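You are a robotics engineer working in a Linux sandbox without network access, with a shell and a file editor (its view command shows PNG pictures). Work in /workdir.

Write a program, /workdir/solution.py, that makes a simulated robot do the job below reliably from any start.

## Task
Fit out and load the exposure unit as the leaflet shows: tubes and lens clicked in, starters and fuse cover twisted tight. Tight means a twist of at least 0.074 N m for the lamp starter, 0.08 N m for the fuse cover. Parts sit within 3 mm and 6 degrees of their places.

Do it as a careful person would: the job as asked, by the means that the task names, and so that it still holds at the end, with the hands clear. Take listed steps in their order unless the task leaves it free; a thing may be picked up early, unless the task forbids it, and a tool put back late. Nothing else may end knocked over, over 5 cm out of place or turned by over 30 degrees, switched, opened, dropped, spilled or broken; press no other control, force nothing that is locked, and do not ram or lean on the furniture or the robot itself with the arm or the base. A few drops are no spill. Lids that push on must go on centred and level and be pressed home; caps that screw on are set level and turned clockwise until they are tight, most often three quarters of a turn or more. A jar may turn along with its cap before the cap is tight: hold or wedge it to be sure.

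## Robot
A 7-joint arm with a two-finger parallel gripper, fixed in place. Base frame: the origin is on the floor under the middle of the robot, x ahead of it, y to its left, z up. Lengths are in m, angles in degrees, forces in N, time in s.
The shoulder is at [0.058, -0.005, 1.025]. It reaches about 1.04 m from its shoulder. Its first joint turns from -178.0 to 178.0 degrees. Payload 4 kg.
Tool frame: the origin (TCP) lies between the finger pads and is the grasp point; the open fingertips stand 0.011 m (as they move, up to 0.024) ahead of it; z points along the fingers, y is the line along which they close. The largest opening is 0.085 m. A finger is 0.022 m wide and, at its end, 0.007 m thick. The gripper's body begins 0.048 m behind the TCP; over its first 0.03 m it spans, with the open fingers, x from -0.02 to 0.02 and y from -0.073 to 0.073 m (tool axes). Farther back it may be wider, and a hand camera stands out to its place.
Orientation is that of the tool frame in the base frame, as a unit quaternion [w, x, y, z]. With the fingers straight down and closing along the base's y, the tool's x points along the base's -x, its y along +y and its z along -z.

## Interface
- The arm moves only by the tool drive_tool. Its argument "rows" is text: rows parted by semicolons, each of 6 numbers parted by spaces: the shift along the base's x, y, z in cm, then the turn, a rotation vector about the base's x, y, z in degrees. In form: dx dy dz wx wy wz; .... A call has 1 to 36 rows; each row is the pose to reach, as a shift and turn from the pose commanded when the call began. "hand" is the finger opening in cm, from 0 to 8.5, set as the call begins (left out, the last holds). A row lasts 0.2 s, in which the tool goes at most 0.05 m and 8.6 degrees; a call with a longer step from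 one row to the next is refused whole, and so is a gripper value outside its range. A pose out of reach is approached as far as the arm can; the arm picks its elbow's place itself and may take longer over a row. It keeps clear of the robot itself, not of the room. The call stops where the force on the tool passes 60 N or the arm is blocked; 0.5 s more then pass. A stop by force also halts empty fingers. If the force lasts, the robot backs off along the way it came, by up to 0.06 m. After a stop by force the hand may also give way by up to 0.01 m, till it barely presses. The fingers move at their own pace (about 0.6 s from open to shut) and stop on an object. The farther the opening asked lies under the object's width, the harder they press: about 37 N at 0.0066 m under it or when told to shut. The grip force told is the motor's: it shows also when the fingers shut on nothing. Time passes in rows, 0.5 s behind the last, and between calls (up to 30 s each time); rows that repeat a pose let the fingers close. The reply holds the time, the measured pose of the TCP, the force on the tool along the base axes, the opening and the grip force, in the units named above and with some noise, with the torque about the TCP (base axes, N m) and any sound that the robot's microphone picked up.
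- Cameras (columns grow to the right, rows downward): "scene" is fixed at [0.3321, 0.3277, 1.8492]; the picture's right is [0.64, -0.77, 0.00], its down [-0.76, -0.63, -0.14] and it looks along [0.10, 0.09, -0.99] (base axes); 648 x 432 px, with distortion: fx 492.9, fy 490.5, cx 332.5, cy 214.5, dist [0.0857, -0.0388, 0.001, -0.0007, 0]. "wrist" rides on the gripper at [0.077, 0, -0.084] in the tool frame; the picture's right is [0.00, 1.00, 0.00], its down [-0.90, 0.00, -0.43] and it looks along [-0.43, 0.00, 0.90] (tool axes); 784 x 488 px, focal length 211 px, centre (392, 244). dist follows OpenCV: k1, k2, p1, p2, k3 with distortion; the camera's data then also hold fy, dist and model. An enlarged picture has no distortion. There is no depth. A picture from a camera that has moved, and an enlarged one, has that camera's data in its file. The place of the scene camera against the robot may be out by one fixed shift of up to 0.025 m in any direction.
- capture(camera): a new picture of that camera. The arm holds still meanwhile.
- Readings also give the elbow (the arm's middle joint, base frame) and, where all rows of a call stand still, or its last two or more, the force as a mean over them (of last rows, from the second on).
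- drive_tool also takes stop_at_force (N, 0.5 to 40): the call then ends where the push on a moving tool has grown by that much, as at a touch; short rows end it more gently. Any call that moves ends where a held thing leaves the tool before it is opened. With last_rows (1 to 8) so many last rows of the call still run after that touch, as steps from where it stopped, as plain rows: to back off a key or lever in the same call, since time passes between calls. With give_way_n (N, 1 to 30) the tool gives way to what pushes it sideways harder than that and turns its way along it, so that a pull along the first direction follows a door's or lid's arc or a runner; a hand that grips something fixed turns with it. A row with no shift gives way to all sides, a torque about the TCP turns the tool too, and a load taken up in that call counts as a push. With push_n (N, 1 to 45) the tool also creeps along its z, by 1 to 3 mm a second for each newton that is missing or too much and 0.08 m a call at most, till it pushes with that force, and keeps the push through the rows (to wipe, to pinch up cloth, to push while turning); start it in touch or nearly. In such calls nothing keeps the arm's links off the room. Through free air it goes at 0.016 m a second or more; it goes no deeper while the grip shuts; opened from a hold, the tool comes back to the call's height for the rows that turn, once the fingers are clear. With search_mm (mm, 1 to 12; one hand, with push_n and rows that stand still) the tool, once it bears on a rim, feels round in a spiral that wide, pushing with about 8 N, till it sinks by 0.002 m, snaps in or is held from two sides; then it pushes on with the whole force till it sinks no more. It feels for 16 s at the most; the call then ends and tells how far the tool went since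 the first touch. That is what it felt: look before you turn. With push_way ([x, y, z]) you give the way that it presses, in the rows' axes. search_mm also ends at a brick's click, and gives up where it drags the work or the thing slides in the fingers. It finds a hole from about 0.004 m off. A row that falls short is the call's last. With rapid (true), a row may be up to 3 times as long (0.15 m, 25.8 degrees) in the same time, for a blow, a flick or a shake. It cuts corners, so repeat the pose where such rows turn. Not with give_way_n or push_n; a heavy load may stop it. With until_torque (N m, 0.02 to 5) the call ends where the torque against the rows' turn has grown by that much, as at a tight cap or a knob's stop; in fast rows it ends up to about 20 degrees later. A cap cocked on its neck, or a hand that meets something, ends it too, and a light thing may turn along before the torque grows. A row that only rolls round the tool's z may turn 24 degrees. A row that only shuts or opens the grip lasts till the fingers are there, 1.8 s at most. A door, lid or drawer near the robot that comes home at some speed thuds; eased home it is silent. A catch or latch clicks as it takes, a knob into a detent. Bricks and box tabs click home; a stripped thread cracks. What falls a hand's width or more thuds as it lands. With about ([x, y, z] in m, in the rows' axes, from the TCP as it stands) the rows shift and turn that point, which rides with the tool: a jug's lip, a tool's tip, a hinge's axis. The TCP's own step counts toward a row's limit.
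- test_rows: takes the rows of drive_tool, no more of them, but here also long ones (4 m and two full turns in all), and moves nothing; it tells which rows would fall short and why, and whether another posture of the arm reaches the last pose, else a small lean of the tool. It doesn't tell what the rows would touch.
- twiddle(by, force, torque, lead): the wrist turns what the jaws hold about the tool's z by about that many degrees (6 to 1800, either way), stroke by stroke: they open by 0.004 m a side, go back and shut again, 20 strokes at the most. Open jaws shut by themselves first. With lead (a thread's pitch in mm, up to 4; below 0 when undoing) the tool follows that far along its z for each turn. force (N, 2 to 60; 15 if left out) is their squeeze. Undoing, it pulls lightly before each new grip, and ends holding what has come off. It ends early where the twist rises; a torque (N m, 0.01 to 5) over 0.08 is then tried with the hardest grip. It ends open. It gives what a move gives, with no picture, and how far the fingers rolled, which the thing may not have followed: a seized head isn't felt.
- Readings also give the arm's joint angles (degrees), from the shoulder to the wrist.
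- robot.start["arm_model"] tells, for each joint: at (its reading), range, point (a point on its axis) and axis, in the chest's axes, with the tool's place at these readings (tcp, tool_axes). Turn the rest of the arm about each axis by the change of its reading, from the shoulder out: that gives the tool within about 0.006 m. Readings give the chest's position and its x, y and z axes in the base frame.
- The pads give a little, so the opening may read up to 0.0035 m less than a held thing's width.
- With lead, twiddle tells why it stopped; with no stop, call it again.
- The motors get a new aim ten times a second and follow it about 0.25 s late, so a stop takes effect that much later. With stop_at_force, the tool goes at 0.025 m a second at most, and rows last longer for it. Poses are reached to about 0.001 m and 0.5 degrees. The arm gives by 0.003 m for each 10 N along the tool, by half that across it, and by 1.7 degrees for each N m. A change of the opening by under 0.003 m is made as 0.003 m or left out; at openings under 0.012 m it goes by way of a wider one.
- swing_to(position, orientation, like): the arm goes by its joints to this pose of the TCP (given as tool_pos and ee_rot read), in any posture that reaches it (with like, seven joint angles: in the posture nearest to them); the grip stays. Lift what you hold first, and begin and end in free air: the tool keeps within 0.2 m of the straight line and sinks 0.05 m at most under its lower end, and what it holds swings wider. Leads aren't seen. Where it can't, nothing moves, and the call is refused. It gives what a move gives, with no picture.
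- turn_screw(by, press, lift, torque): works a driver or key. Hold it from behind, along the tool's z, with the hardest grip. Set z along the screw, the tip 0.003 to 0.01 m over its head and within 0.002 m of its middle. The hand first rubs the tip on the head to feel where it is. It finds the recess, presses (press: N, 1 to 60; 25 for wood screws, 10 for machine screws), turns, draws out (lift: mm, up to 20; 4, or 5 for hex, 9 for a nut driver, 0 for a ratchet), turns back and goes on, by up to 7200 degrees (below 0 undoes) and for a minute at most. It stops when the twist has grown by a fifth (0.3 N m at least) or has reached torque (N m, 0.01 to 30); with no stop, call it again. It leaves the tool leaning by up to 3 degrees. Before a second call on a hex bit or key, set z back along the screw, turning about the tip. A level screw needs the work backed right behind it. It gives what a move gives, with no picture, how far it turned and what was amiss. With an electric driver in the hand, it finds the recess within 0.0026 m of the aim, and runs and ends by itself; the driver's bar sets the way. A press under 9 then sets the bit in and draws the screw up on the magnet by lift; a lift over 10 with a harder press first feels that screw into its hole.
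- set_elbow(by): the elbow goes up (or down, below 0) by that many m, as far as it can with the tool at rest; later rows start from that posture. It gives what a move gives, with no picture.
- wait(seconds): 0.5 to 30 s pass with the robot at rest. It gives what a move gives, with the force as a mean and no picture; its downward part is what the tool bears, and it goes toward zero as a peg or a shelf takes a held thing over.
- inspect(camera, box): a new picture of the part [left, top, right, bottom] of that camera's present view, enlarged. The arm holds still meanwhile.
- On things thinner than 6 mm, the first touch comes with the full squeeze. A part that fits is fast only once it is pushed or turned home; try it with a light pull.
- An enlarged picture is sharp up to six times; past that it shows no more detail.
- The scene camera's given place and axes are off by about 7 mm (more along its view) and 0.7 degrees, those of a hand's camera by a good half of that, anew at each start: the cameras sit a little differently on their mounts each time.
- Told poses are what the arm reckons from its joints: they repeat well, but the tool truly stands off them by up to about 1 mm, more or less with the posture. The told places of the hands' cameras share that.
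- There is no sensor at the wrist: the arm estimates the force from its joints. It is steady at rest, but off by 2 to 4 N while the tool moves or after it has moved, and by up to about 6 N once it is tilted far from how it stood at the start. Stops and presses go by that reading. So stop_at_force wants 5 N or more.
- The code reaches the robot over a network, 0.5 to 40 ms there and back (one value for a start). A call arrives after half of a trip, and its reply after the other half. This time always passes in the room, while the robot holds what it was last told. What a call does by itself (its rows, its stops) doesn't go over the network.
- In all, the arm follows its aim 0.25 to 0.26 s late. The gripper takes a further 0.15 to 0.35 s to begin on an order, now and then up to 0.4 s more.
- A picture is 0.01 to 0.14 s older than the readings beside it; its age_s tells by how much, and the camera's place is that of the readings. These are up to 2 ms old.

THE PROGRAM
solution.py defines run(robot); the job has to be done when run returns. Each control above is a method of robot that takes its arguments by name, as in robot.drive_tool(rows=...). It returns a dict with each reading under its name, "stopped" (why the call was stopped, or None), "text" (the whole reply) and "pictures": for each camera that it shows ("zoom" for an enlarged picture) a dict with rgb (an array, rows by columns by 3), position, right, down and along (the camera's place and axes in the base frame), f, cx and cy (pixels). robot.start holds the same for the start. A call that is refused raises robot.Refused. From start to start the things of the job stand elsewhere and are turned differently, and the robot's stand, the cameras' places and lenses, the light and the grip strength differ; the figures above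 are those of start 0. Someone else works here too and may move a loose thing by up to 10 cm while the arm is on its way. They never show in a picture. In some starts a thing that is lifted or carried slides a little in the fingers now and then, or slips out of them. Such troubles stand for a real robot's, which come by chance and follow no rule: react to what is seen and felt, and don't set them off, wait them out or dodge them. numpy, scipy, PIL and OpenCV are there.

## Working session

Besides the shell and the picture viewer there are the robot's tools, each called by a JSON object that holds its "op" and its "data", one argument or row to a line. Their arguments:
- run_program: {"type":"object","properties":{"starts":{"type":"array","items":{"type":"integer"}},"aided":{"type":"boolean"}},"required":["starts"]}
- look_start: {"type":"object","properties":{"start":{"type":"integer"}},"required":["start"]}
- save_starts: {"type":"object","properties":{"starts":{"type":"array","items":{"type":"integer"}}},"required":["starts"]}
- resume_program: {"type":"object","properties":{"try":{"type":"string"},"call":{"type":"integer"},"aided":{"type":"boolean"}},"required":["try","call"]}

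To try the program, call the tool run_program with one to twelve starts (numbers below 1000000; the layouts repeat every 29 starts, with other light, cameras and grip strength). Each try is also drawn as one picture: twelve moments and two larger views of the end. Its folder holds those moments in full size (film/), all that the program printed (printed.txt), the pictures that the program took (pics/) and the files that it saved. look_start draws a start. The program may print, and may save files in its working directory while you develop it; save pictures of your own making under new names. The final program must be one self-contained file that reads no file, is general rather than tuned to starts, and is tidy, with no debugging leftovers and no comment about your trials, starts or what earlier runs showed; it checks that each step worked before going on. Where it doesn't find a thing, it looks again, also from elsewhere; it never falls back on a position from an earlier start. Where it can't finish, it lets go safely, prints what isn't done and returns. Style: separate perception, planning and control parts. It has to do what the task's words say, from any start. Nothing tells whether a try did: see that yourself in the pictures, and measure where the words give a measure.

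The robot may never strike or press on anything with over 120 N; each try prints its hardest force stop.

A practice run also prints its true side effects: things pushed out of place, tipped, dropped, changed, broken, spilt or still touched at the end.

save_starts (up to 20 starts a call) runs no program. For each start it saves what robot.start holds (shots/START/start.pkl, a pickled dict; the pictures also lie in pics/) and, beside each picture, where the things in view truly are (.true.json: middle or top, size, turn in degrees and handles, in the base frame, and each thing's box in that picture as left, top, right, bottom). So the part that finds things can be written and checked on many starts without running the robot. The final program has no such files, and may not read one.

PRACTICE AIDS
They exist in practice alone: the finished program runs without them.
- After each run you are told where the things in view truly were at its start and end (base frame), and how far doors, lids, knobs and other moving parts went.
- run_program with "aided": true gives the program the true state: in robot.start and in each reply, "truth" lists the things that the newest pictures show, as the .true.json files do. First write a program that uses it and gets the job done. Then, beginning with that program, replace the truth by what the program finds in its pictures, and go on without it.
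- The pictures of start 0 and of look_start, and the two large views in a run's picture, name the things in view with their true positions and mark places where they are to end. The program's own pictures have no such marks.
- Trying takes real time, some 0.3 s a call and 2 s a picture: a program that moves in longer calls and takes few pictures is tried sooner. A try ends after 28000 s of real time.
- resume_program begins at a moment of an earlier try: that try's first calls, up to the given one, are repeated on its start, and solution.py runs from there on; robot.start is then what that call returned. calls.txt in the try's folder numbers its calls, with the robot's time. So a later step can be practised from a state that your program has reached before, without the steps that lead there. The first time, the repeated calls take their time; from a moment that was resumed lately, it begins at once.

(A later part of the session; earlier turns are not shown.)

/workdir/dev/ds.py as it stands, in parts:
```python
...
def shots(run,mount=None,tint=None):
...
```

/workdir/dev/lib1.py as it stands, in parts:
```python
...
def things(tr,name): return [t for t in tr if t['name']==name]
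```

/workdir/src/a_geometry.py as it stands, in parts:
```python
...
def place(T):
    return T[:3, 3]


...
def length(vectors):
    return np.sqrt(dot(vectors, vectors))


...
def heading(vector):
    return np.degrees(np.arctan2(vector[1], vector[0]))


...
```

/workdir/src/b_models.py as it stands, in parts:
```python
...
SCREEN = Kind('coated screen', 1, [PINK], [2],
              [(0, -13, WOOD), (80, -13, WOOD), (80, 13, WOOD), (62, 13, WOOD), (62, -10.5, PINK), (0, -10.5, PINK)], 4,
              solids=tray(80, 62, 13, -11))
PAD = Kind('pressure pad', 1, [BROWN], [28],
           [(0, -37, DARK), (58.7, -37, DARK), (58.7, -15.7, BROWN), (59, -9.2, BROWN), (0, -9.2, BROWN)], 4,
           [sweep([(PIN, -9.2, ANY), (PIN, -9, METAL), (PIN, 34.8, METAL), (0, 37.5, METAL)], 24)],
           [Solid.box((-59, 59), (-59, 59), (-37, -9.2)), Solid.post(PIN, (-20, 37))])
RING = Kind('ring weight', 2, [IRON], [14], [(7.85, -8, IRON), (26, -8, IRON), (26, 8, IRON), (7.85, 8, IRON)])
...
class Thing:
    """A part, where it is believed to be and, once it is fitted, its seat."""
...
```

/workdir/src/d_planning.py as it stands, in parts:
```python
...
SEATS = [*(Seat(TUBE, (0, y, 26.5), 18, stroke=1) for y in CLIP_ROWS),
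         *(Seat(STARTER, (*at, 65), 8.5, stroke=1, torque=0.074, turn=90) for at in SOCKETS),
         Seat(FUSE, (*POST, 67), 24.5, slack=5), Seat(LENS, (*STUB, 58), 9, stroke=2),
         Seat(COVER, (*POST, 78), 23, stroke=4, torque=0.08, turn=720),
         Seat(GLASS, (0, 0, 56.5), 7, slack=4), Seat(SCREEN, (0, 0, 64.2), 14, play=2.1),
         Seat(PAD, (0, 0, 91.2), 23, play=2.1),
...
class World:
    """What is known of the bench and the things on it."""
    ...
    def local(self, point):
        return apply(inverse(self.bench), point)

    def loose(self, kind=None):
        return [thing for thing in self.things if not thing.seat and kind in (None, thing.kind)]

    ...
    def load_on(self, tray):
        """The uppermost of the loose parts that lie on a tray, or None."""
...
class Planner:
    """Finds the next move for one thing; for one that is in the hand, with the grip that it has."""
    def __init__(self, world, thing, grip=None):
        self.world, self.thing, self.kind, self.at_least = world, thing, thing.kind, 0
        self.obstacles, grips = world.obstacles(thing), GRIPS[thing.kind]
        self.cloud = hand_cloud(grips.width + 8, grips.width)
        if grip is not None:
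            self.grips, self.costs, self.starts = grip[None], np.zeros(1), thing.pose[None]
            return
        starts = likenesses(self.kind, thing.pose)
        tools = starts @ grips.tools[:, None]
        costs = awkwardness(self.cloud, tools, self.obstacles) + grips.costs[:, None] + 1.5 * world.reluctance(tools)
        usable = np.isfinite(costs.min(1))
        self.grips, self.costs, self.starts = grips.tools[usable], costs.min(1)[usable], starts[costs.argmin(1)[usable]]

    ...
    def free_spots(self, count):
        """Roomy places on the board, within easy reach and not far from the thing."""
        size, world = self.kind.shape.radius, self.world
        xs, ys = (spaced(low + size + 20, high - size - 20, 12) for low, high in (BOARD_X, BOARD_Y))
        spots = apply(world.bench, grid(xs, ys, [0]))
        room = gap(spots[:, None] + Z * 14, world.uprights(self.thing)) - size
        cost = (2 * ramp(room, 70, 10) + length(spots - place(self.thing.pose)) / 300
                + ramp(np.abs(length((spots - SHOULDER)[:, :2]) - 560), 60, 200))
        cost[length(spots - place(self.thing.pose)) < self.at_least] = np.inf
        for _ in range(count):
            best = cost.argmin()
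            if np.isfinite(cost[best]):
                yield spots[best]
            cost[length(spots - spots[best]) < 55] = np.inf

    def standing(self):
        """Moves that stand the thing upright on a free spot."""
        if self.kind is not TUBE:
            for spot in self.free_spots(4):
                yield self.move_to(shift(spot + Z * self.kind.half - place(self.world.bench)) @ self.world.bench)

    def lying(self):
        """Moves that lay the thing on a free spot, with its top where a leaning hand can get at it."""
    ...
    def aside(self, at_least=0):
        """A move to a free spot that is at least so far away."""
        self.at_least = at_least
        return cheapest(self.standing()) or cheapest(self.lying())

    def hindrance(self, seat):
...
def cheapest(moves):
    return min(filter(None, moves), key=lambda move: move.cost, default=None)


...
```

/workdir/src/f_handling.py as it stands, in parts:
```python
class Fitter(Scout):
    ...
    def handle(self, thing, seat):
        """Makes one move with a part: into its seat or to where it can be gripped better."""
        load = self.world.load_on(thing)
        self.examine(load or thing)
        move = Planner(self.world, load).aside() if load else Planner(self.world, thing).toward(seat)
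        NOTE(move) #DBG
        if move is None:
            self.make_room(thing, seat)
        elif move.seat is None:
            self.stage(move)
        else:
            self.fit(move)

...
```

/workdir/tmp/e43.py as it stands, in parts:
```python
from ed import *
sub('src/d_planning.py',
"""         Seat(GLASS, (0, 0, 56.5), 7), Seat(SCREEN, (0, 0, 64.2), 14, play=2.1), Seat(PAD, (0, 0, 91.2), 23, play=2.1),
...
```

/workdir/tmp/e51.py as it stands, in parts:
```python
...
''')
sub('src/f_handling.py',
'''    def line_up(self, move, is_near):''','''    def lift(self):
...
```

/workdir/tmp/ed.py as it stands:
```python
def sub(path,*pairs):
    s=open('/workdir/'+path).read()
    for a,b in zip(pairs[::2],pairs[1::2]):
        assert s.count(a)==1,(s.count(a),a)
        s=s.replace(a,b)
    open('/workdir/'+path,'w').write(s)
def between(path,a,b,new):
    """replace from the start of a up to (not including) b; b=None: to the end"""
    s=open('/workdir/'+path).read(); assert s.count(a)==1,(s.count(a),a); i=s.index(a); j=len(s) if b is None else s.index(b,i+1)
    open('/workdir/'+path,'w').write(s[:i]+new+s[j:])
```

```bash
cd /workdir; cat src/e_control.py; cat dev/t94.py
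```

```text
# =====================================================================================
# Control
# =====================================================================================

WORK_AREA = ((-560, 660), (-250, 135))
SURVEYS = [(290, False), (215, False), (250, True), (340, True)]
TOUCH, LIGHT_PULL, GRIPPED_PUSH, HARDEST_PUSH = 6, 10, 18, 45


class Failure(Exception):
    """A step could not be done."""


class Setback(Failure):
    """Something did not go as planned; the step can be tried again."""


class Arm:
    """The robot's arm and hand, in mm. aim is the pose last commanded, tool the pose last measured."""

    def __init__(self, robot):
        self.robot, self.clicked = robot, False
        self.read(robot.start)

    def read(self, reply):
        self.tool = shift(np.array(reply['tool_pos']) * 1000)
        self.tool[:3, :3] = Rotation.from_quat(np.roll(reply['ee_rot'], -1)).as_matrix()
        self.aim, self.joints, self.opening = self.tool, np.array(reply['joint angles']), reply['gripper_width'] * 1000
        self.force, self.torque = np.array(reply['wrist_force']), np.array(reply['wrist_torque'])
        self.stopped = reply['stopped']
        for sound in re.findall('snap|click|pop', str(reply.get('heard') or '')):
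            self.clicked = sound != 'pop'
        LOG(self, reply) #DBG

    def follow(self, poses, opening=None, **options):
        """Drives through the poses. Tells whether it came to their end."""
        if opening is not None:
            options['hand'] = float(np.clip(opening / 10, 0, 8.5))
        for first in range(0, len(poses), 36):
            batch = poses[first:first + 36]
            steps = [step_between(self.aim, pose) * np.repeat([0.1, 1], 3) for pose in batch]
            rows = '; '.join(' '.join(f'{value:.3f}' for value in step) for step in steps)
            reply = self.robot.drive_tool(rows=rows, **options)
            self.read(reply)
            if self.stopped or 'out of reach' in reply['text']:
                return False
            self.aim = batch[-1]
        return True

    def slide(self, goal, pace=10, **options):
        return self.follow(straight(self.aim, goal, pace, 0.8 * min(pace, 10)), **options)

    def set_hand(self, opening):
        self.follow([self.aim], opening)

    def miss(self, goal):
        step = step_between(self.tool, goal)
        return max(length(step[:3]), length(step[3:]) * 1.5)

    def settle_at(self, goal):
        """Takes out what is left of the way to a pose in free air."""
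        for _ in range(2):
            if 1.5 < self.miss(goal) < 25:
                self.aim = self.tool
                self.slide(goal)
        return self.miss(goal) < 3

    def push(self, forces):
        """Presses down with one force after another until something clicks, then lifts off."""
        for force in forces:
            if self.clicked or not self.follow([self.aim] * 8, push_n=force, push_way=[0, 0, -1]):
                break
        NOTE('pressed', self.clicked, self.force) #DBG
        self.slide(shift(Z * (25 + max(self.force[2], 0))) @ self.aim)
        self.aim = self.tool

    def swing(self, joints):
        goal = tool_at(joints)
        self.read(self.robot.swing_to(position=(place(goal) / 1000).tolist(), like=joints.tolist(),
                                      orientation=np.roll(Rotation.from_matrix(goal[:3, :3]).as_quat(), 1).tolist()))

    def raise_elbow(self):
        self.read(self.robot.set_elbow(by=0.3))

    def feel(self, goal, force=TOUCH, pace=3):
        """Goes slowly toward a pose until something holds the tool up. Returns how far it still is."""
        way, start = normed(place(goal) - place(self.tool)), self.force
        for _ in range(5):
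            before = self.tool
            if self.slide(goal, pace, stop_at_force=force) or (place(self.tool) - place(before)) @ way < 1.5:
                break
            if (place(goal) - place(self.tool)) @ way < 1 or length(self.force - start) > 2 * force:
                break
        return (place(goal) - place(self.tool)) @ way


class Carrier:
    """Takes the hand, and what it holds, about the bench."""

    def __init__(self, robot):
        self.robot, self.arm, self.world = robot, Arm(robot), None
        self.held = self.grip = None

    def cloud(self, opening=None):
        """Points on the hand and on what it holds."""
        clouds = [hand_cloud(width) for width in {self.arm.opening, opening or self.arm.opening}]
        if self.held:
            clouds += [solid.shell(9) for solid in moved(self.held.kind.shape.solids, inverse(self.grip))]
        return np.vstack(clouds)

    def travel(self, goal, opening=None):
        arm = self.arm
        for again in (False, True):
            is_far = length((place(goal) - place(arm.tool))[:2]) > 50
            obstacles = self.world.obstacles(self.held) + [self.world.canopy] * bool(is_far)
            poses = route(arm.aim, arm.joints[6], goal, self.cloud(opening), obstacles, 28 if self.held else 42)
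            arm.follow(poses, opening)
            stopped = arm.stopped
            self.check_grip()
            if stopped:
                raise Setback(f'the arm was stopped on its way ({stopped})')
            is_wrist_flipped = arm.joints[5] < 0
            if (again or not is_wrist_flipped) and arm.settle_at(goal):
                return
            if not again:
                self.reset_posture()
        raise Setback('the arm does not get there')

    def rise(self):
        """Lifts the hand high over the bench."""
        self.arm.slide(eased(shift(Z * max(self.world.bench[2, 3] + 290 - self.arm.aim[2, 3], 0)) @ self.arm.aim), 25)

    def reset_posture(self):
        """Lifts the hand and goes by the joints into the posture that the planner reckons with."""
        arm = self.arm
        arm.slide(shift(25 * Z) @ arm.aim @ spin(Z * (arm.joints[6] - np.clip(arm.joints[6], -145, 145))))
        self.rise()
        for joints in way_to_plain_posture(arm.joints):
            with contextlib.suppress(self.robot.Refused):
                arm.swing(joints)
        NOTE('posture reset', arm.joints) #DBG

    def check_grip(self):
        if self.held:
            self.held.pose = self.arm.tool @ inverse(self.grip)
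            if self.arm.opening < GRIPS[self.held.kind].width - 4.5:
                self.world.forget(self.held)
                self.held = None
                raise Setback('the part has slipped out of the fingers')


class Scout(Carrier):
    """Takes the wrist camera about and keeps what is known of the world up to date."""

    def __init__(self, robot):
        super().__init__(robot)
        self.wide = View.of(robot.start['pictures']['wrist'])
        self.rig = inverse(self.arm.tool) @ self.wide.camera
        self.mount, self.tint = np.eye(4), np.zeros(3)

    def photograph(self, points):
        """An enlarged wrist picture that takes in the points."""
        self.wide.camera = self.arm.tool @ self.rig @ self.mount
        full = np.array(self.wide.rgb.shape[1::-1])
        pixels = np.clip(self.wide.project(points), 0, full)
        size = full * np.clip((np.ptp(pixels, axis=0) / full).max(), 1 / 6, 0.99)
        corner = np.clip((pixels.min(0) + pixels.max(0) - size) / 2, 0, full - size - 0.01)
        reply = self.robot.inspect(camera='wrist', box=[*corner.tolist(), *(corner + size).tolist()])
        hand = moved(finger_solids(self.arm.opening) + HAND_BODY[:2], self.arm.tool)
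        SHOT(self, reply) #DBG
        return View.of(reply['pictures']['zoom'], self.mount, [solid.grown(1) for solid in hand], self.tint)

    def look(self, target, eye, points, facing=None):
        """Takes the camera to about an eye point and photographs the points round a target. Returns a list of views."""
        obstacles = self.world.obstacles() + [self.world.canopy]
        tool = viewpoint(target, eye, self.rig @ self.mount, self.arm.tool, obstacles, self.cloud(85), facing)
        if tool is None:
            return []
        self.travel(tool, 85)
        if abs(self.arm.joints[2]) > 35:
            self.arm.raise_elbow()
        return [self.photograph(points)]

    def find_bench(self):
        """Finds the unit roughly in the scene picture, then makes sure of it with the wrist camera."""
        picture = self.robot.start['pictures']['scene']
        self.arm.raise_elbow()
        for turn in (40, -80, 120):
            bench = rough_bench([View.of(picture)], Z * (SHOULDER[2] - 275), 1000, np.arange(0, 360, 4), 10)
            self.world = World(bench)
            middle, corners = apply(bench, [50, -40, 20]), apply(bench, grid([-330, 430], [-220, 130], [0]))
            views = [view for x in (-60, 160) for view in self.look(middle, apply(bench, [x, -160, 400]), corners)]
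            self.world.bench, fit = sight_bench(bench, views) if views else (bench, 0)
            NOTE('bench', self.world.bench, fit) #DBG
            if fit > 0.38:
                return
            self.arm.slide(shift(30 * Z) @ spin(Z * turn, SHOULDER) @ self.arm.aim, 40)
            picture = self.robot.capture(camera='scene')['pictures']['scene']
        raise Setback('the exposure unit was not found')

    def views_round_unit(self):
        """Pictures of the unit from all round, over which the errors of single views even out."""
        bench, views = self.world.bench, []
        target, corners = apply(bench, [55, 0, PANEL]), apply(bench, grid([-120, 222], [-120, 120], [0, PANEL]))
        outward = heading(target - SHOULDER)
        for side, slope, roll in ((0, 12, -110), (-60, 32, -100), (0, 40, 0), (0, 12, 0), (60, 32, 100), (0, 12, 110)):
            eye = target + 270 * (spin(Z * (outward + side)) @ spin(Y * -slope))[:3, 2]
            views += self.look(target, eye, corners, outward + roll)
        return views

    def calibrate(self):
        """Finds the unit's exact pose, the camera's mount and the light's colour."""
        views = self.views_round_unit()
        if len(views) < 4:
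            raise Setback('the unit cannot be looked at from all round')
        self.world.bench, mount, fit = calibration(self.world.bench, views)
        for view in views:
            view.camera = view.camera @ mount
        self.mount, self.tint = self.mount @ mount, tint_of(views, self.world.bench)
        if fit < 0.52:
            raise Setback('the pictures of the unit do not agree')
        NOTE('calibrated', self.world.bench, step_between(np.eye(4), mount), [support(UNIT, self.world.bench, [view])[0] for view in views]) #DBG

    def check_unit(self):
        """Looks at the unit past the empty hand, and follows it if it has been moved. Returns the views.

        Under the stack, too little of it shows to tell a small nudge.
        """
        world = self.world
        middle = apply(world.bench, [50, 0, PANEL])
        corners = apply(world.bench, grid([-170, 270], [-170, 170], [PANEL]))
        views = [view for x in (-10, 110) for view in self.look(middle, apply(world.bench, [x, -90, 310]), corners)]
        fits = [track_unit(world.bench, views, world.parts())]
        if views and support(UNIT, fits[0], views, world.parts())[0] < 0.4:
            found = sight_bench(world.bench, views)[0]
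            fits.append(track_unit(shift(Z * (world.bench[2, 3] - found[2, 3])) @ found, views, world.parts()))
        found = max(fits, key=lambda fit: support(UNIT, fit, views, world.parts())[0])
        NOTE('unit checked', step_between(world.bench, found)[[0, 1, 5]], support(UNIT, found, views, world.parts())[0], len(fits)) #DBG
        if not world.stack() or length(step_between(world.bench, found) * [1, 1, 1, 0, 0, 2]) > 5:
            world.shift_bench(found)
        return views

    def check_stack(self):
        """Looks over what lies on the unit. A part that is out of place counts as loose again, as does all on it."""
        world, views, is_sound = self.world, self.check_unit(), True
        if not views:
            raise Setback('the unit cannot be looked at')
        if not world.stack():
            old = world.bench #DBG
            world.shift_bench(track_unit(world.bench, self.views_round_unit(), world.parts()))
            NOTE('all round', step_between(np.eye(4), inverse(old) @ world.bench)[[0, 1, 5]], world.bench) #DBG
        for thing in world.stack():
            blockers = world.blockers(thing)
            thing.pose = refine(thing.kind.shape, thing.pose, views, (2, 2, 0.05, 0.02, 0.02, 1), 3.5, blockers)
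            is_there = support(thing.kind.shape, thing.pose, views, blockers)[0] > 0.4
            NOTE('stack', Thing(thing.kind, thing.pose, support(thing.kind.shape, thing.pose, views, blockers)[0]), thing.seat.miss(world.bench, thing.pose)) #DBG
            if not (is_sound and is_there and thing.seat.miss(world.bench, thing.pose) < 1):
                thing.seat, is_sound = None, False

    def scan(self, region, height):
        """Pictures that cover a region of the bench."""
        bench, views = self.world.bench, []
        half = np.array([0.56, 0.5]) * height
        xs, ys = (spaced(min(low + h, (low + high) / 2), max(high - h, (low + high) / 2), 2 * h + 10)
                  for (low, high), h in zip(region, half * [0.7, 0.65]))
        xs = xs[::-1] if apply(inverse(bench), place(self.arm.tool))[0] > xs.mean() else xs
        for y in ys:
            for x in xs:
                corners = apply(bench, grid(x + half[0] * np.r_[-1, 1], y + half[1] * np.r_[-1, 1], [0, 30]))
                target, eye = apply(bench, [[x, y, 0], [x, y - 40, height]])
                views += self.look(target, eye, corners, heading(bench[:3, 1]))
            xs = xs[::-1]
        return views

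    def survey(self, region, height, anywhere):
        """Looks over a region and renews what is known of the loose parts in it."""
        world, views = self.world, self.scan(region, height)
        for thing in world.loose():
            near = best_views(views, place(thing.pose), world.blockers(thing))
            if near and inside(region, world.local(place(thing.pose))):
                thing.pose, thing.score = pin_down(thing.kind, world.bench, thing.pose, near, world.blockers(thing))
                if thing.score < SURE:
                    world.forget(thing)
        for kind in KINDS:
            if world.missing(kind):
                world.things += detect(kind, world.missing(kind), world.bench, views, world.fixtures,
                                       world.things + world.phantoms(kind), region, anywhere)
        NOTE('survey', self) #DBG

    def survey_round(self, point):
        region = [(max(at - 170, low), min(at + 170, high))
                  for at, (low, high) in zip(self.world.local(point), WORK_AREA)]
        self.survey(region, 290, True)

    def take_stock(self):
        """Looks over the whole bench, and again from other heights while parts are missing."""
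        for height, anywhere in SURVEYS[:3]:
            if any(map(self.world.missing, KINDS)):
                self.survey(WORK_AREA, height, anywhere)

    def search(self, kind):
        """Looks for a part where one was last seen, then everywhere, from one height after another."""
        world = self.world
        for point in [place(thing.pose) for thing in world.forgotten if thing.kind is kind][-1:]:
            self.survey_round(point)
        for height, anywhere in SURVEYS:
            if not world.loose(kind):
                self.survey(WORK_AREA, height, anywhere)

    def close_views(self, kind, centre):
        """Pictures from three sides of a place where such a part may be."""
        distance, outward, views = 175 + kind.shape.radius, heading(centre - SHOULDER), []
        for side in (0, 120, -120):
            eye = centre + distance * (spin(Z * (outward + side)) @ spin(Y * -24))[:3, 2]
            views += self.look(centre, eye, ball(centre, kind.shape.radius + 25), outward)
        return views

    def scrutinise(self, thing):
        """Looks closely at where a thing may be and corrects its pose. Tells whether it is there."""
        world, kind, centre = self.world, thing.kind, place(thing.pose)
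        views, size = self.close_views(kind, centre), kind.shape.radius + 25
        region = [(at - size, at + size) for at in world.local(centre)[:2]]
        found = detect(kind, 1, world.bench, views, world.fixtures, world.others(thing), region, True)
        found.append(Thing(kind, *pin_down(kind, world.bench, thing.pose, views, world.blockers(thing))))
        best = max(found, key=lambda each: each.score)
        NOTE('examined', thing, found, presence(best, views, world.blockers(thing))) #DBG
        is_there = presence(best, views, world.blockers(thing)) > LIKELY + 0.05
        if is_there:
            thing.pose, thing.score = best.pose, best.score
        return is_there

    def examine(self, thing):
        if not self.scrutinise(thing):
            self.world.forget(thing, doubted=True)
            raise Setback(f'the {thing.kind.name} is not where it was seen')

    def look_into(self, seat):
        """Looks whether a part that went astray has come to rest in its seat or close by."""
        world = self.world
        thing = Thing(seat.kind, shift(Z * seat.stroke / 2) @ world.bench @ seat.pose)
        if self.scrutinise(thing) and (seat.holds(world.bench, thing.pose) or distinct([thing], world.things)):
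            world.things.append(thing)
from ds import *
K={k.name:k for k in KINDS}
V=shots('036_start314'); e=[x for x in V.log if x['call']<=727][-1]
w=World(e['bench']); w.things=[Thing(K[n],T) for n,T,f,h in e['things']]
pad=next(t for t in w.things if t.kind is PAD); P=Planner(w,pad); print('grips',len(P.grips),'spots',[w.local(s).round() for s in P.free_spots(4)],PAD.shape.radius)
```

```bash
cd /workdir; cat src/b_models.py; ls runs/036_start314 | head -20
```

```text
# =====================================================================================
# Models. The bench frame has its origin in the middle of the lamp well, level with the board's top;
# x runs toward the control panel and y toward the leaflet.
# =====================================================================================

ANY, CREAM, GREEN, VIOLET, RED, PINK, BROWN, WOOD, DARK, IRON, METAL, WHITE, CHINA, BLUE, PLY, BAIZE = range(16)

# Each paint's log red/green, log blue/green and log brightness in white light, then their spreads.
PAINTS = np.array([[0, 0, 0, 1, 1, 2], [0.05, -0.135, 0.3, 0.035, 0.04, 0.4],
                   [-0.5, -0.41, -0.55, 0.2, 0.12, 0.45], [0.07, 0.25, 0.2, 0.05, 0.07, 0.5],
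                   [1.1, -0.08, -0.4, 0.45, 0.16, 0.6], [0.8, 0.39, -0.25, 0.2, 0.13, 0.5],
                   [0.25, -0.22, -0.46, 0.05, 0.06, 0.35], [0.27, -0.43, -0.2, 0.08, 0.08, 0.5],
                   [0.02, -0.02, -0.7, 0.05, 0.07, 0.45], [-0.02, 0.05, -0.4, 0.04, 0.055, 0.45],
                   [0.05, -0.09, -0.1, 0.07, 0.11, 0.7], [0.01, -0.02, 0.35, 0.04, 0.055, 0.4],
                   [0.05, -0.1, 0.2, 0.05, 0.07, 0.45], [-0.1, 0.14, -0.6, 0.04, 0.05, 0.45],
                   [0.13, -0.22, 0, 0.035, 0.04, 0.6], [-0.11, -0.07, -0.1, 0.03, 0.035, 0.6]], np.float32)

SOCKETS = [(181, 75), (131, 75), (181, 25), (131, 25)]
POST, STUB, HOLDER = (136, -50), (185, -75), (-153.5, -120.4)
CLIP_ROWS = [60, -60, 20, -20]
TABLE, WELL, PANEL, PIN = -12, 7, 48, 7
BOARD_X, BOARD_Y = (-398.5, 501.5), (-210, 120)


def square_frame(outer, inner, z):
    return [Solid.box(*sides, z) for s in (-1, 1)
            for sides in [((-outer, outer), (s * inner, s * outer)), ((s * inner, s * outer), (-outer, outer))]]


def unit_shape():
    body = sweep([(104, 2.5, BLUE), (104, PANEL, BLUE), (60, PANEL, ANY)], 4, (51, 0), (51, 0), 4)
    surfaces = [[rows[(rows[:, 0] > 108) | (rows[:, 2] < 40)] for rows in body],
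                sweep([(104, PANEL, ANY), (104, 52, BLUE), (101.3, 54.4, BLUE), (100, 54.4, BLUE), (98.2, 52, BLUE),
                       (98.2, PANEL, BLUE), (90, PANEL, BLUE), (90, WELL, METAL), (0, WELL, METAL)], 4, spacing=4),
                sweep([(9, PANEL, DARK), (9, 72.2, DARK), (5.25, 72.2, DARK)], 32, POST),
                sweep([(5.5, PANEL, WHITE), (5.5, 55.2, WHITE), (0, 55.2, WHITE)], 24, STUB)]
    surfaces += [sweep([(15, PANEL, DARK), (15, 56.2, DARK), (11.25, 56.2, DARK)], 32, at) for at in SOCKETS]
    solids = square_frame(104, 90, (0, PANEL)) + square_frame(104, 98, (PANEL - 4, 54.4))
    solids += [Solid.box((100, 206), (-104, 104), (0, PANEL)), Solid.box((-95, 95), (-95, 95), (0, WELL)),
               Solid.post(9, (40, 72.2), POST), Solid.post(5.5, (40, 57), STUB)]
    solids += [Solid.post(15, (40, 56.2), at) for at in SOCKETS]
    solids += [Solid.box((side * 56, side * 77), (-73, 73), (0, 28)) for side in (-1, 1)]
    solids += [Solid.box((side * 69, side * 77), (-73, 73), (0, 36)) for side in (-1, 1)]
    return Shape(surfaces, solids)


def board_shape():
    middle, half = np.mean([BOARD_X, BOARD_Y], 1), np.ptp([BOARD_X, BOARD_Y], axis=1) / 2
    surfaces = [sweep([(100, TABLE, PLY), (100, 0, PLY), (0, 0, PLY)], 4, middle, half - 100, 10),
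                sweep([(11, 0, WOOD), (11, 14, WOOD), (5.7, 14, WOOD)], 32, HOLDER)]
    solids = [Solid.box(BOARD_X, BOARD_Y, (TABLE - 5, 0)), Solid.post(11, (-5, 14), HOLDER)]
    solids += [Solid.box((x - 4.5, x + 4.5), (y + side * 8, y + side * 14), (-5, 12))
               for x in (-88, 22, 82, 192) for y in (-140, -187) for side in (-1, 1)]
    solids += [Solid.box((x - 5, x + 5), (-73, 97), (-5, 7.7)) for x in (-344, -164)]
    return Shape(surfaces, solids)


UNIT, BOARD = unit_shape(), board_shape()
TABLE_TOP = Solid.box((-600, 900), (-265, 700), (-60, TABLE))
KEEP_OUT = [Solid(shift(65, 122, 0) @ spin(-29 * X) @ shift(0, 50, 150), (270, 50, 170)),
            Solid.box((620, 900), (-265, 700), (-60, 70))]


class Kind:
    """A sort of loose part. Its z axis points up when it is fitted; a tube's runs along the tube.

    keys: the paints that give it away. levels: the heights over the ground at which they show.
    perch: how far over the ground it rests.
    """

    def __init__(self, name, count, keys, levels, profile, sides=48, extra=(), solids=None, perch=0.0):
        self.name, self.count, self.keys, self.levels, self.perch = name, count, keys, levels, perch
        self.square = sides == 4
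        self.radius, self.half = max(row[0] for row in profile), -min(row[1] for row in profile)
        self.shape = Shape([sweep(profile, sides, spacing=4 if self.half > 20 or self.square else 1.5), *extra],
                           solids or [Solid.post(self.radius, (-self.half, self.half))])


def tray(outer, inner, half, floor):
    return square_frame(outer, inner, (-half, half)) + [Solid.box((-outer, outer), (-outer, outer), (-half, floor))]


TUBE = Kind('lamp tube', 4, [VIOLET], [14],
            [(0, -67.7, METAL), (7.9, -67.7, METAL), (7.9, -55.7, VIOLET), (7.9, 55.7, METAL), (7.9, 67.7, METAL),
             (0, 67.7, METAL)])
STARTER = Kind('lamp starter', 4, [GREEN, GREEN, CREAM], [14, 30],
               [(0, -17, CREAM), (9.5, -17, CREAM), (10.7, -15.7, CREAM), (10.7, 3.1, GREEN), (10.7, 9.9, CREAM),
                (10.7, 15.9, CREAM), (9.6, 17, CREAM), (0, 17, CREAM)])
FUSE = Kind('fuse', 1, [WHITE], [7, 22, 37],
            [(0, -19, WHITE), (4.2, -19, METAL), (5.1, -18, METAL), (5.1, -10.1, CHINA), (5.1, 10.1, METAL),
             (5.1, 18, METAL), (4.2, 19, WHITE), (0, 19, WHITE)], 32)
LENS = Kind('pilot lens', 1, [RED], [14],
            [(0, -10, RED), (10.5, -10, RED), (10.5, 2, RED), (9, 7, RED), (0, 10, RED)])
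COVER = Kind('fuse cover', 1, [DARK], [20],
             [(9.7, -15, DARK), (13.9, -15, DARK), (13.9, 13, ANY), (12.1, 15, DARK), (0, 15, DARK)], 12)
GLASS = Kind('glass top', 1, [WHITE], [25],
             [(83, -8.5, ANY), (97, -8.5, WHITE), (97, 8.5, WHITE), (83, 8.5, WHITE), (83, -7, WHITE)], 4,
             [sweep([(20, -5.5, DARK), (0, -5.5, DARK)], 32)], tray(97, 83, 8.5, -5.3), perch=7.7)
SCREEN = Kind('coated screen', 1, [PINK], [2],
              [(0, -13, WOOD), (80, -13, WOOD), (80, 13, WOOD), (62, 13, WOOD), (62, -10.5, PINK), (0, -10.5, PINK)], 4,
              solids=tray(80, 62, 13, -11))
PAD = Kind('pressure pad', 1, [BROWN], [28],
           [(0, -37, DARK), (58.7, -37, DARK), (58.7, -15.7, BROWN), (59, -9.2, BROWN), (0, -9.2, BROWN)], 4,
           [sweep([(PIN, -9.2, ANY), (PIN, -9, METAL), (PIN, 34.8, METAL), (0, 37.5, METAL)], 24)],
           [Solid.box((-59, 59), (-59, 59), (-37, -9.2)), Solid.post(PIN, (-20, 37))])
RING = Kind('ring weight', 2, [IRON], [14], [(7.85, -8, IRON), (26, -8, IRON), (26, 8, IRON), (7.85, 8, IRON)])
KINDS = [GLASS, SCREEN, PAD, TUBE, RING, STARTER, LENS, COVER, FUSE]
REVERSIBLE = (TUBE, FUSE, RING)


def resting_turns(kind, askew):
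    """The ways in which a part may lie about, as turns in the bench frame; with askew, also propped on something."""
    def round_about(tilts, count, span=360):
        return [spin(Z * a) @ spin(Y * tilt) for tilt in tilts for a in np.arange(count) * span / count]

    if kind.square:
        level, slopes = [spin(Z * a) for a in range(-45, 45, 5)], (5, 11, 20) if askew else (10,) * (kind is PAD)
        return level + [T @ spin(way * slope) for T in level[1::2] for way in (X, -X, Y, -Y) for slope in slopes]
    if kind is TUBE:
        return round_about([90], 45, 180)
    if kind is RING:
        return [np.eye(4)] + round_about([22], 8) + round_about([90], 8, 180)
    if kind is FUSE:
        return [np.eye(4)] + round_about([90], 12, 180) + round_about([68], 12)
    return round_about([0] if kind is LENS else [0, 180], 1) + round_about([90], 24) + round_about([65, 115], 12)


def ground(points, piled=()):
    """Height of the broad surface under points of the bench frame. piled: level solids that lie on the unit."""
    x, y = points[..., 0], points[..., 1]
    on_board = (x > BOARD_X[0]) & (x < BOARD_X[1]) & (y > BOARD_Y[0]) & (y < BOARD_Y[1])
    on_unit = (np.abs(x - 51) < 155) & (np.abs(y) < 104)
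    in_well = (np.abs(x) < 90) & (np.abs(y) < 90)
    height = np.where(in_well, WELL, np.where(on_unit, PANEL, np.where(on_board, 0.0, TABLE)))
    for solid in piled:
        is_over = solid.distance(points[on_unit] * [1, 1, 0] + Z * solid.pose[2, 3]) < 0
        height[on_unit] = np.maximum(height[on_unit], is_over * (solid.pose[2, 3] + solid.half[2]))
    return height


class Thing:
    """A part, where it is believed to be and, once it is fitted, its seat."""

    def __init__(self, kind, pose, score=1.0):
        self.kind, self.pose, self.score = kind, pose, score
        self.seat, self.hard_presses = None, 0

    @property
    def solids(self):
        return moved(self.kind.shape.solids, self.pose)


def finger_lead(opening):
    """How much farther the finger tips stand out than when the hand is wide open."""
    return np.sqrt(57.5 ** 2 - (37 - (85 - opening) / 2) ** 2) - 44


def link(a, b, half_width, half_thickness):
    """A bar in the hand's y-z plane from a to b."""
    a, b = np.r_[0, a], np.r_[0, b]
    along = normed(b - a)
    return Solid(frame(X, np.cross(along, X), along, (a + b) / 2), (half_width, half_thickness, length(b - a) / 2))


def finger_solids(opening):
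    half, lead, closure, solids = opening / 2, finger_lead(opening), 85 - opening, []
    for s in (-1, 1):
        solids += [Solid.box((-11, 11), (s * half, s * (half + 7)), (lead - 26.5, lead + 11)),
                   link((s * (half + 9), lead + 3), (s * (half + 13), lead - 28), 7, 4),
                   link((s * (half + 10), lead - 31), (s * (half + 31), lead - 38), 13.5, 8),
                   link((s * (half + 7), lead - 40), (s * 13, -78), 19.5, 6),
                   link((s * (half + 26), lead - 38), (s * (61 - closure * 0.1), -87 + closure * 0.26), 13.5, 6)]
    return solids


HAND_BODY = [Solid.box((-37.5, 37.5), (-43, 43), (-150, -65)), Solid.box((-14, 14), (-68, 68), (-96, -66)),
             Solid.box((-62, -35), (-30, 30), (-145, -98)), Solid.box((35, 80), (-46, 46), (-170, -135)),
             Solid.box((62, 102), (-23, 23), (-135, -76)), Solid.post(47, (-350, -150))]


calls.txt
film
film.png
log.txt
pics
printed.txt
shots.pkl
solution.py
```

```bash
cd /workdir; grep -n -E "SEAT|stack|confirm|unit checked|all round|seat |felt|SETBACK|in hand" runs/036_start314/log.txt | sed -n '/SEAT glass/,$p' | cut -c1-200 | head -90
```

```text
757:* [62] SEAT glass top 11
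765:* [65] move glass top cost 0.5 tilt 0->0 goal [-0.  0. 56.] seat grip [ -0. -90.  24.] q7 62->89
775:* [66] in hand [-0.79 -1.52 11.19  5.75 -0.65  0.31] 0.73 <top [ 0.5 -2.4 90.5] ax 5.9/-0.4 s1.00 >
776:* [66] seat [0. 0. 0.]
779:* [66] in hand [-0.15 -0.16  0.53  0.33  0.52  0.2 ] 0.76 <top [ -0.5  -1.2 102.5] ax 0.9/0.1 s1.00 >
780:* [66] seat [0. 0. 0.]
783:* [66] in hand [ 0.18 -0.01  0.14  0.08  0.01 -0.14] 0.78 <top [-0.4 -0.4 76.5] ax 0.5/0.2 s1.00 >
784:* [66] seat [0. 0. 0.]
788:* [66] felt -5.11 [-0.7  -0.3  -5.11  0.1   0.16  0.08]
792:* [66] confirm <top [-0.2 -0.3 56.5] ax 0.1/0.1 s0.82 > 0.13
797:* [66] unit checked [-0.02 -0.18  0.06] 0.77 1
798:* [66] stack <top [-1.  -0.4 56.5] ax 0.1/0.1 s0.94 > 0.38
799:* [66] SEAT coated screen 12
807:* [68] move coated screen cost 2.0 tilt 0->0 goal [-0. -0. 64.] seat grip [ 0.  71.  26.9] q7 23->89
817:* [68] in hand [ 0.19 -0.18  0.17  0.14  0.25 -0.06] 0.79 <screen [  0.5  -0.6 117.2] ax 0.3/0.0 s1.00 >
818:* [68] seat [0. 0. 0.]
821:* [68] in hand [-0.26 -0.1  -0.25 -0.19 -0.15  0.22] 0.82 <screen [ 0.4 -0.  91.9] ax 0.1/-0.2 s1.00 >
822:* [68] seat [0. 0. 0.]
826:* [68] felt 0.07 [ 0.74  0.08  0.06  0.3  -0.18 -0.32]
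830:* [68] confirm <screen [ 0.3  0.4 64.4] ax 0.1/0.0 s0.83 > 0.22
835:* [69] unit checked [ 0.17  0.   -0.01] 0.80 1
836:* [69] stack <top [-0.4 -0.4 56.5] ax 0.1/0.2 s0.99 > 0.21
837:* [69] stack <screen [-0.1  0.7 64.4] ax 0.1/0.1 s0.92 > 0.35
838:* [69] SEAT pressure pad 13
846:* [70] move pressure pad cost 0.0 tilt 0->0 goal [-0.  0. 91.] seat grip [ 0.   0.  28.5] q7 -46->-90
856:* [71] in hand [ 0.08 -0.12  0.07  0.   -0.    0.39] 0.71 <pad [  0.   -0.3 153.2] ax 0.7/-0.1 s1.00 >
857:* [71] seat [0. 0. 0.]
860:* [71] in hand [-0.12 -0.01  0.04  0.   -0.02  0.11] 0.81 <pad [ -0.5   0.2 128.7] ax 0.2/0.3 s1.00 >
861:* [71] seat [0. 0. 0.]
865:* [71] felt 0.80 [ 0.05 -0.05  0.8   0.11 -0.15  0.32]
869:* [71] confirm <pad [ 0.1  0.6 91.6] ax 0.1/0.2 s0.89 > 0.29
874:* [72] unit checked [ 0.48  0.36 -0.06] 0.79 1
875:* [72] stack <top [-0.8  0.2 56.5] ax 0.1/0.1 s0.93 > 0.31
876:* [72] stack <screen [-0.1  1.2 64.4] ax 0.1/0.1 s0.86 > 0.59
877:* [72] stack <pad [-0.1  0.5 91.6] ax 0.1/0.1 s0.90 > 0.23
878:* [72] SEAT ring weight 14
886:* [73] move ring weight cost 0.7 tilt 0->0 goal [-0.  0. 90.] seat grip [ 0.   0.  16.7] q7 65->44
897:* [73] in hand [ 0.3  -0.52  0.22  0.03 -0.07  0.22] 0.93 <weight [ -0.4   0.5 175.6] ax [-0. -0.  1.] s1.00 >
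898:* [73] seat [-0.58  0.1   0.  ]
901:* [73] in hand [-0.12  0.13 -0.09  0.02  0.04  0.36] 0.93 <weight [ -0.4   0.6 151.3] ax [-0. -0.  1.] s1.00 >
902:* [73] seat [-0.45 -0.2   0.  ]
907:* [73] felt 0.58 [ 0.44  0.31  0.58  0.01 -0.3   0.  ]
911:* [73] confirm <weight [-0.2  0.7 90.5] ax [-0.  0.  1.] s0.96 > 0.21
917:* [73] unit checked [ 0.17 -0.04  0.01] 0.79 1
918:* [73] stack <top [-0.3 -0.3 56.6] ax 0.1/0.2 s0.99 > 0.16
919:* [73] stack <screen [-0.4  1.9 64.4] ax 0.1/-0.0 s0.88 > 0.93
920:* [73] stack <pad [ 0.3  1.3 91.6] ax 0.1/0.3 s0.88 > 0.64
921:* [73] stack <weight [ 0.3  1.5 90.5] ax [-0.  0.  1.] s0.93 > 0.43
922:* [73] SEAT ring weight 15
930:* [74] move ring weight cost 0.9 tilt 14->7 goal [ -0.   0. 106.] seat grip [ 2.2  0.  18.1] q7 11->-18
940:* [74] in hand [ 0.13 -0.75  0.1   0.02  0.09  0.68] 0.91 <weight [ -0.7   0.1 175.2] ax [ 0. -0.  1.] s1.00 >
941:* [74] seat [0.84 1.84 0.  ]
944:* [74] in hand [-0.26  0.14 -0.19  0.01  0.07  0.81] 0.91 <weight [ -0.7   1.6 150.7] ax [0. 0. 1.] s1.00 >
945:* [74] seat [0.62 1.58 0.  ]
949:* [74] felt 1.01 [-0.05  0.16  1.01  0.03  0.17 -0.  ]
953:* [74] confirm <weight [ -0.8   1.1 106.4] ax [0.   0.01 1.  ] s0.96 > 0.38
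958:* [75] unit checked [ 0.29  0.52 -0.06] 0.81 1
959:* [75] stack <top [-0.7  0.2 56.6] ax 0.1/0.1 s0.99 > 0.25
960:* [75] stack <screen [-0.4  2.4 64.4] ax 0.1/0.0 s0.87 > 1.18
961:* [75] stack <pad [-0.2  1.9 91.6] ax 0.1/0.2 s0.89 > 0.90
962:* [75] stack <weight [-0.   2.6 90.5] ax [-0.  0.  1.] s0.88 > 0.74
963:* [75] stack <weight [ -0.5   1.9 106.4] ax [0.   0.01 1.  ] s0.86 > 0.56
964:* [75] SEAT coated screen 12
982:* [76] in hand [ 0.28 -0.68  0.21  0.13 -0.33  0.09] 0.98 <weight [-257.2   -8.9   46.8] ax [0. 0. 1.] s1.00 >
983:* [76] seat [0. 0. 0.]
986:* [76] in hand [-0.11  0.22 -0.08  0.06  0.05 -0.44] 0.97 <weight [-256.3   -9.8   21.1] ax [-0.01 -0.    1.  ] s1.00 >
987:* [76] seat [0. 0. 0.]
1010:* [77] in hand [-0.04 -0.66 -0.03  0.05 -0.52  0.17] 0.99 <weight [300.7 -21.   46.9] ax [ 0. -0.  1.] s1.00 >
1011:* [77] seat [0. 0. 0.]
1014:* [77] in hand [-0.    0.2  -0.    0.01  0.15 -0.18] 0.99 <weight [300.6 -21.7  21.5] ax [-0.  0.  1.] s1.00 >
1015:* [77] seat [0. 0. 0.]
1030:* [79] SETBACK there is no way to take the coated screen
1036:* [80] unit checked [ 0.2   0.4  -0.06] 0.82 1
1059:* [82] SETBACK there is no way to take the coated screen
1065:* [82] unit checked [ 0.24  0.37 -0.05] 0.81 1
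1088:* [85] SETBACK there is no way to take the coated screen
1094:* [85] unit checked [ 0.17  0.43 -0.06] 0.81 1
1117:* [87] SETBACK there is no way to take the coated screen
1123:* [88] unit checked [ 0.22  0.38 -0.04] 0.80 1
1146:* [90] SETBACK there is no way to take the coated screen
1152:* [91] unit checked [ 0.27  0.46 -0.01] 0.81 1
1175:* [93] SETBACK there is no way to take the coated screen
1181:* [93] unit checked [ 0.13  0.36 -0.03] 0.81 1
1204:* [96] SETBACK there is no way to take the coated screen
1209:* [96] unit checked [ 0.23  0.46 -0.06] 0.81 1
1232:* [98] SETBACK there is no way to take the coated screen
1238:* [99] unit checked [ 0.15  0.45 -0.04] 0.82 1
1261:* [101] SETBACK there is no way to take the coated screen
1267:* [101] unit checked [ 0.18  0.29 -0.02] 0.80 1
1290:* [103] SETBACK there is no way to take the coated screen
```

```bash
cd /workdir/tmp; cat > e54.py <<'EOF'
from ed import *
sub('src/d_planning.py',
"self.world, self.thing, self.kind, self.at_least = world, thing, thing.kind, 0",
"self.world, self.thing, self.kind, self.shunned = world, thing, thing.kind, []",
"""        cost[length(spots - place(self.thing.pose)) < self.at_least] = np.inf
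""",
"""        for point, distance in self.shunned:
            cost[length(spots - point) < distance] = np.inf
""",
"""        self.at_least = at_least
        return cheapest(self.standing()) or cheapest(self.lying())
""",
"""        self.shunned = [(place(self.thing.pose), at_least)]
        return cheapest(self.standing()) or cheapest(self.lying())

    def off_tray(self):
        \"\"\"A move off a tray to a free spot. A ring leaves room for the pad, which may have to come off after it.\"\"\"
        pads = self.world.loose(PAD) if self.kind is RING else []
        self.shunned = [(spot, 160) for pad in pads for spot in Planner(self.world, pad).free_spots(1)]
        return cheapest(self.standing()) or self.aside()
""")
sub('src/f_handling.py',
"Planner(self.world, load).aside() if load", "Planner(self.world, load).off_tray() if load")
EOF
python e54.py; cd ..; python dev/build.py; cat dev/ds.py | head -40; ls runs | tail -60 | tr '\n' ' '
```

```text
"""offline dataset access"""
import json,glob,os,sys,time,pickle
import numpy as np, cv2
_src=''.join(open(f).read() for f in sorted(glob.glob('/workdir/src/*.py')))
open('/tmp/sol_%d.py'%os.getuid(),'w').write(_src)
exec(compile(_src,'/tmp/sol_%d.py'%os.getuid(),'exec'))
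np.set_printoptions(precision=2,suppress=True,linewidth=170)
RUNS={int(d.split('start')[1]):d for d in sorted(glob.glob('/workdir/runs/01[01]_start*'))}
def pic(f):
    j=json.load(open(f[:-4]+'.json')); j['rgb']=cv2.imread(f)[...,::-1]; return j
def truth_bench(tr):
    t=[t for t in tr if t['name']=='glass top'][0]; T=shift(np.array(t['centre'])*1000)@spin(Z*t['yaw'])@shift(254.3,-12.4,0); T[2,3]=752; return T
def load(s,mount=np.eye(4),tags=None):
    d=RUNS[s]; L=json.load(open(d+'/log.json')); fs=[f for f in sorted(glob.glob(d+'/pics/*.png')) if '/000_' not in f]; out=[]
    for e,f in zip(L['log'],fs):
        if tags and e['tag'] not in tags: continue
        T=shift(np.array(e['p'])*1000); T[:3,:3]=e['R']; v=View.of(pic(f),mount,[x.grown(1) for x in moved(finger_solids(e['w']*1000)+HAND_BODY[:2],T)]); v.tool=T; v.opening=e['w']*1000; v.tag=e['tag']; v.truth=e['truth']; v.P=e['P'] and np.array(e['P'])*1000; v.name=f.split('runs/')[1]; out.append(v)
    return L['start'],out
def draw(view,items,k=1.0,gamma=0.7,crop=None,blockers=(),label=''):
    im=(255*(view.rgb/255.)**gamma).astype(np.uint8)[...,::-1]; o=np.zeros(2)
    if crop is not None:
        P,r=crop; c=view.project(P); h=float(r*view.scale(P)); k=k/(2*h); o=c-h; n=int(round(2*h*k))
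        im=cv2.warpAffine(im,np.array([[k,0,-o[0]*k],[0,k,-o[1]*k]]),(n,n),flags=cv2.INTER_CUBIC)
    else: im=cv2.warpAffine(im,np.array([[k,0,0],[0,k,0.]]),(int(im.shape[1]*k),int(im.shape[0]*k)),flags=cv2.INTER_CUBIC)
    for n,(shape,pose) in enumerate(items):
        P,_=shape.outline(pose,view.eye); P=P[view.shows(P,blockers)]
        for q in (view.project(P)-o)*k: cv2.circle(im,(int(q[0]*16),int(q[1]*16)),10,[(0,255,255),(255,0,255),(255,255,0),(0,128,255)][n%4],-1,cv2.LINE_AA,4)
    cv2.putText(im,label,(3,14),0,0.5,(0,0,255),1,cv2.LINE_AA)
    return im
def sheet(ims,cols,out='/workdir/tmp/m.png'):
    h=max(i.shape[0] for i in ims); w=max(i.shape[1] for i in ims); S=np.zeros((h*-(-len(ims)//cols),w*cols,3),np.uint8)
    for n,i in enumerate(ims): S[n//cols*h:n//cols*h+i.shape[0],n%cols*w:n%cols*w+i.shape[1]]=i
    cv2.imwrite(out,S)
def cal(s): return pickle.load(open('/workdir/tmp/cal.pkl','rb'))[s]
def fitdims(make,dims,cases,spread=(3,3,3,3,3,3),reaches=(2,1,0.5,0.5),prior=3.):
    """cases: [pose,views,blockers]; fits shared dims and each pose"""
    keys=list(dims); x=np.array([dims[k] for k in keys],float); x0=x.copy(); n=len(keys)
    class Fixed(Shape):
        def __init__(s,sh): s.__dict__=dict(sh.__dict__)
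    for reach in reaches:
028_start129 028_start131 028_start133 029_start116 030_start120 030_start123 030_start124 030_start125 030_start126 030_start127 030_start130 030_start132 030_start134 030_start135 030_start145 030_start158 031_start136 031_start137 031_start138 031_start139 031_start140 031_start141 031_start142 031_start143 031_start144 031_start164 032_start137 032_start141 032_start200 032_start201 032_start202 032_start203 032_start204 032_start205 032_start206 032_start207 033_start137 034_start141 035_start298 035_start299 035_start300 035_start301 035_start302 035_start303 035_start304 035_start305 035_start306 035_start307 036_start308 036_start309 036_start310 036_start311 036_start312 036_start313 036_start314 036_start315 036_start319 036_start330 036_start332 036_start336 
```

```bash
cd /workdir/dev; export OMP_NUM_THREADS=1 OPENBLAS_NUM_THREADS=1; cat > t95.py <<'EOF'
from ds import *
seen={}
for d in sorted(glob.glob('/workdir/runs/0[23]*_start*'))[::-1]:
    s=int(d.split('start')[1])%29
    if s in seen or not os.path.exists(d+'/shots.pkl'): continue
    try: L=pickle.load(open(d+'/shots.pkl','rb'))
    except Exception as e: continue
    L=L['log'] if isinstance(L,dict) else L
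    if L[-1].get('bench') is None: continue
    seen[s]=L[-1]['bench']
for s,b in sorted(seen.items()):
    w=World(b)
    for seat in SEATS:
        t=Thing(seat.kind,b@seat.pose); t.seat=seat if seat.kind not in (SCREEN,PAD,RING) else None; w.things.append(t)
    screen=w.loose(SCREEN)[0]; out=[]
    for _ in range(3):
        load=w.load_on(screen); m=Planner(w,load).off_tray()
        if m is None: out.append(load.kind.name+' NONE'); break
        load.pose=m.goal; out.append('%s %s c%.1f'%(load.kind.name[:4],w.local(place(m.goal))[:2].round(),m.cost))
    print(s,round(heading(b[:3,0])),out,flush=True)
EOF
python t95.py
```

```text
0 -45 ['ring [-304. -163.] c1.2', 'ring [-209. -163.] c1.3', 'pres [ 356. -100.] c0.2']
1 -45 ['ring [-292. -163.] c0.9', 'ring [-209. -163.] c0.9', 'pres [ 368. -100.] c0.0']
2 -45 ['ring [-292. -163.] c0.7', 'ring [-221. -104.] c0.7', 'pres [ 368. -100.] c0.0']
3 -45 ['ring [-292. -163.] c0.7', 'ring [-209. -163.] c0.7', 'pres [368. -78.] c0.0']
4 -45 ['ring [-257. -116.] c0.7', 'ring [-351. -163.] c0.7', 'pres [ 368. -100.] c0.0']
5 -45 ['ring [-257.  -57.] c0.9', 'ring [-245. -163.] c0.9', 'pres [ 368. -100.] c0.0']
6 -45 ['ring [-351. -163.] c0.9', 'ring [-257. -104.] c0.9', 'pres [ 356. -100.] c0.0']
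7 -45 ['ring [-292. -163.] c0.7', 'ring [-245.  -69.] c0.7', 'pres [368. -67.] c0.0']
8 -45 ['ring [-257.   61.] c0.7', 'ring [-351. -163.] c0.7', 'pres [368. -45.] c0.0']
9 -90 ['ring [-257.  -57.] c0.7', 'ring [-257.   49.] c0.7', 'pres [368. -78.] c0.0']
10 -45 ['ring [-257.    2.] c0.7', 'ring [-221.   73.] c0.7', 'pres [ 368. -100.] c0.0']
11 -45 ['ring [-257.  -57.] c0.7', 'ring [-257.   49.] c0.7', 'pres [ 368. -100.] c0.0']
12 -135 ['ring [-257.  -21.] c0.7', 'ring [-257. -139.] c0.7', 'pres [ 356. -100.] c0.2']
13 -45 ['ring [-257. -116.] c0.9', 'ring [-257.  -10.] c0.9', 'pres [ 356. -100.] c0.2']
14 -45 ['ring [-257.  -57.] c0.7', 'ring [-245. -163.] c0.7', 'pres [368. -45.] c0.0']
15 -45 ['ring [-292. -163.] c0.7', 'ring [-233.  -92.] c0.7', 'pres [368. -45.] c0.0']
16 -45 ['ring [-292. -163.] c0.7', 'ring [-209. -163.] c0.7', 'pres [368. -45.] c0.0']
17 -90 ['ring [-292. -163.] c0.7', 'ring [-209. -163.] c0.7', 'pres [ 368. -100.] c0.0']
18 -45 ['ring [-292. -163.] c0.7', 'ring [-245.  -80.] c0.7', 'pres [ 356. -100.] c0.0']
19 -45 ['ring [-292. -163.] c0.7', 'ring [-209. -163.] c0.7', 'pres [368. -56.] c0.0']
20 -45 ['ring [-257. -116.] c0.7', 'ring [-257.  -10.] c0.7', 'pres [ 368. -100.] c0.0']
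21 -90 ['ring [-257. -116.] c0.7', 'ring [-351. -163.] c0.7', 'pres [368. -56.] c0.0']
22 -90 ['ring [-257. -116.] c0.7', 'ring [-257.   61.] c0.7', 'pres [368. -78.] c0.0']
23 -45 ['ring [-257. -116.] c0.7', 'ring [-221.  -45.] c0.7', 'pres [368. -45.] c0.0']
24 -45 ['ring [-257.  -10.] c0.7', 'ring [-221.  -80.] c0.7', 'pres [368. -67.] c0.0']
25 -45 ['ring [-292. -163.] c0.7', 'ring [-209. -163.] c0.7', 'pres [368. -78.] c0.0']
26 -45 ['ring [-257.    2.] c0.7', 'ring [-221.   73.] c0.7', 'pres [ 368. -100.] c0.0']
27 -45 ['ring [-257. -116.] c0.7', 'ring [-257.   61.] c0.7', 'pres [ 368. -100.] c0.0']
28 -45 ['ring [-257.  -57.] c0.7', 'ring [-245. -163.] c0.7', 'pres [368. -78.] c0.0']
```

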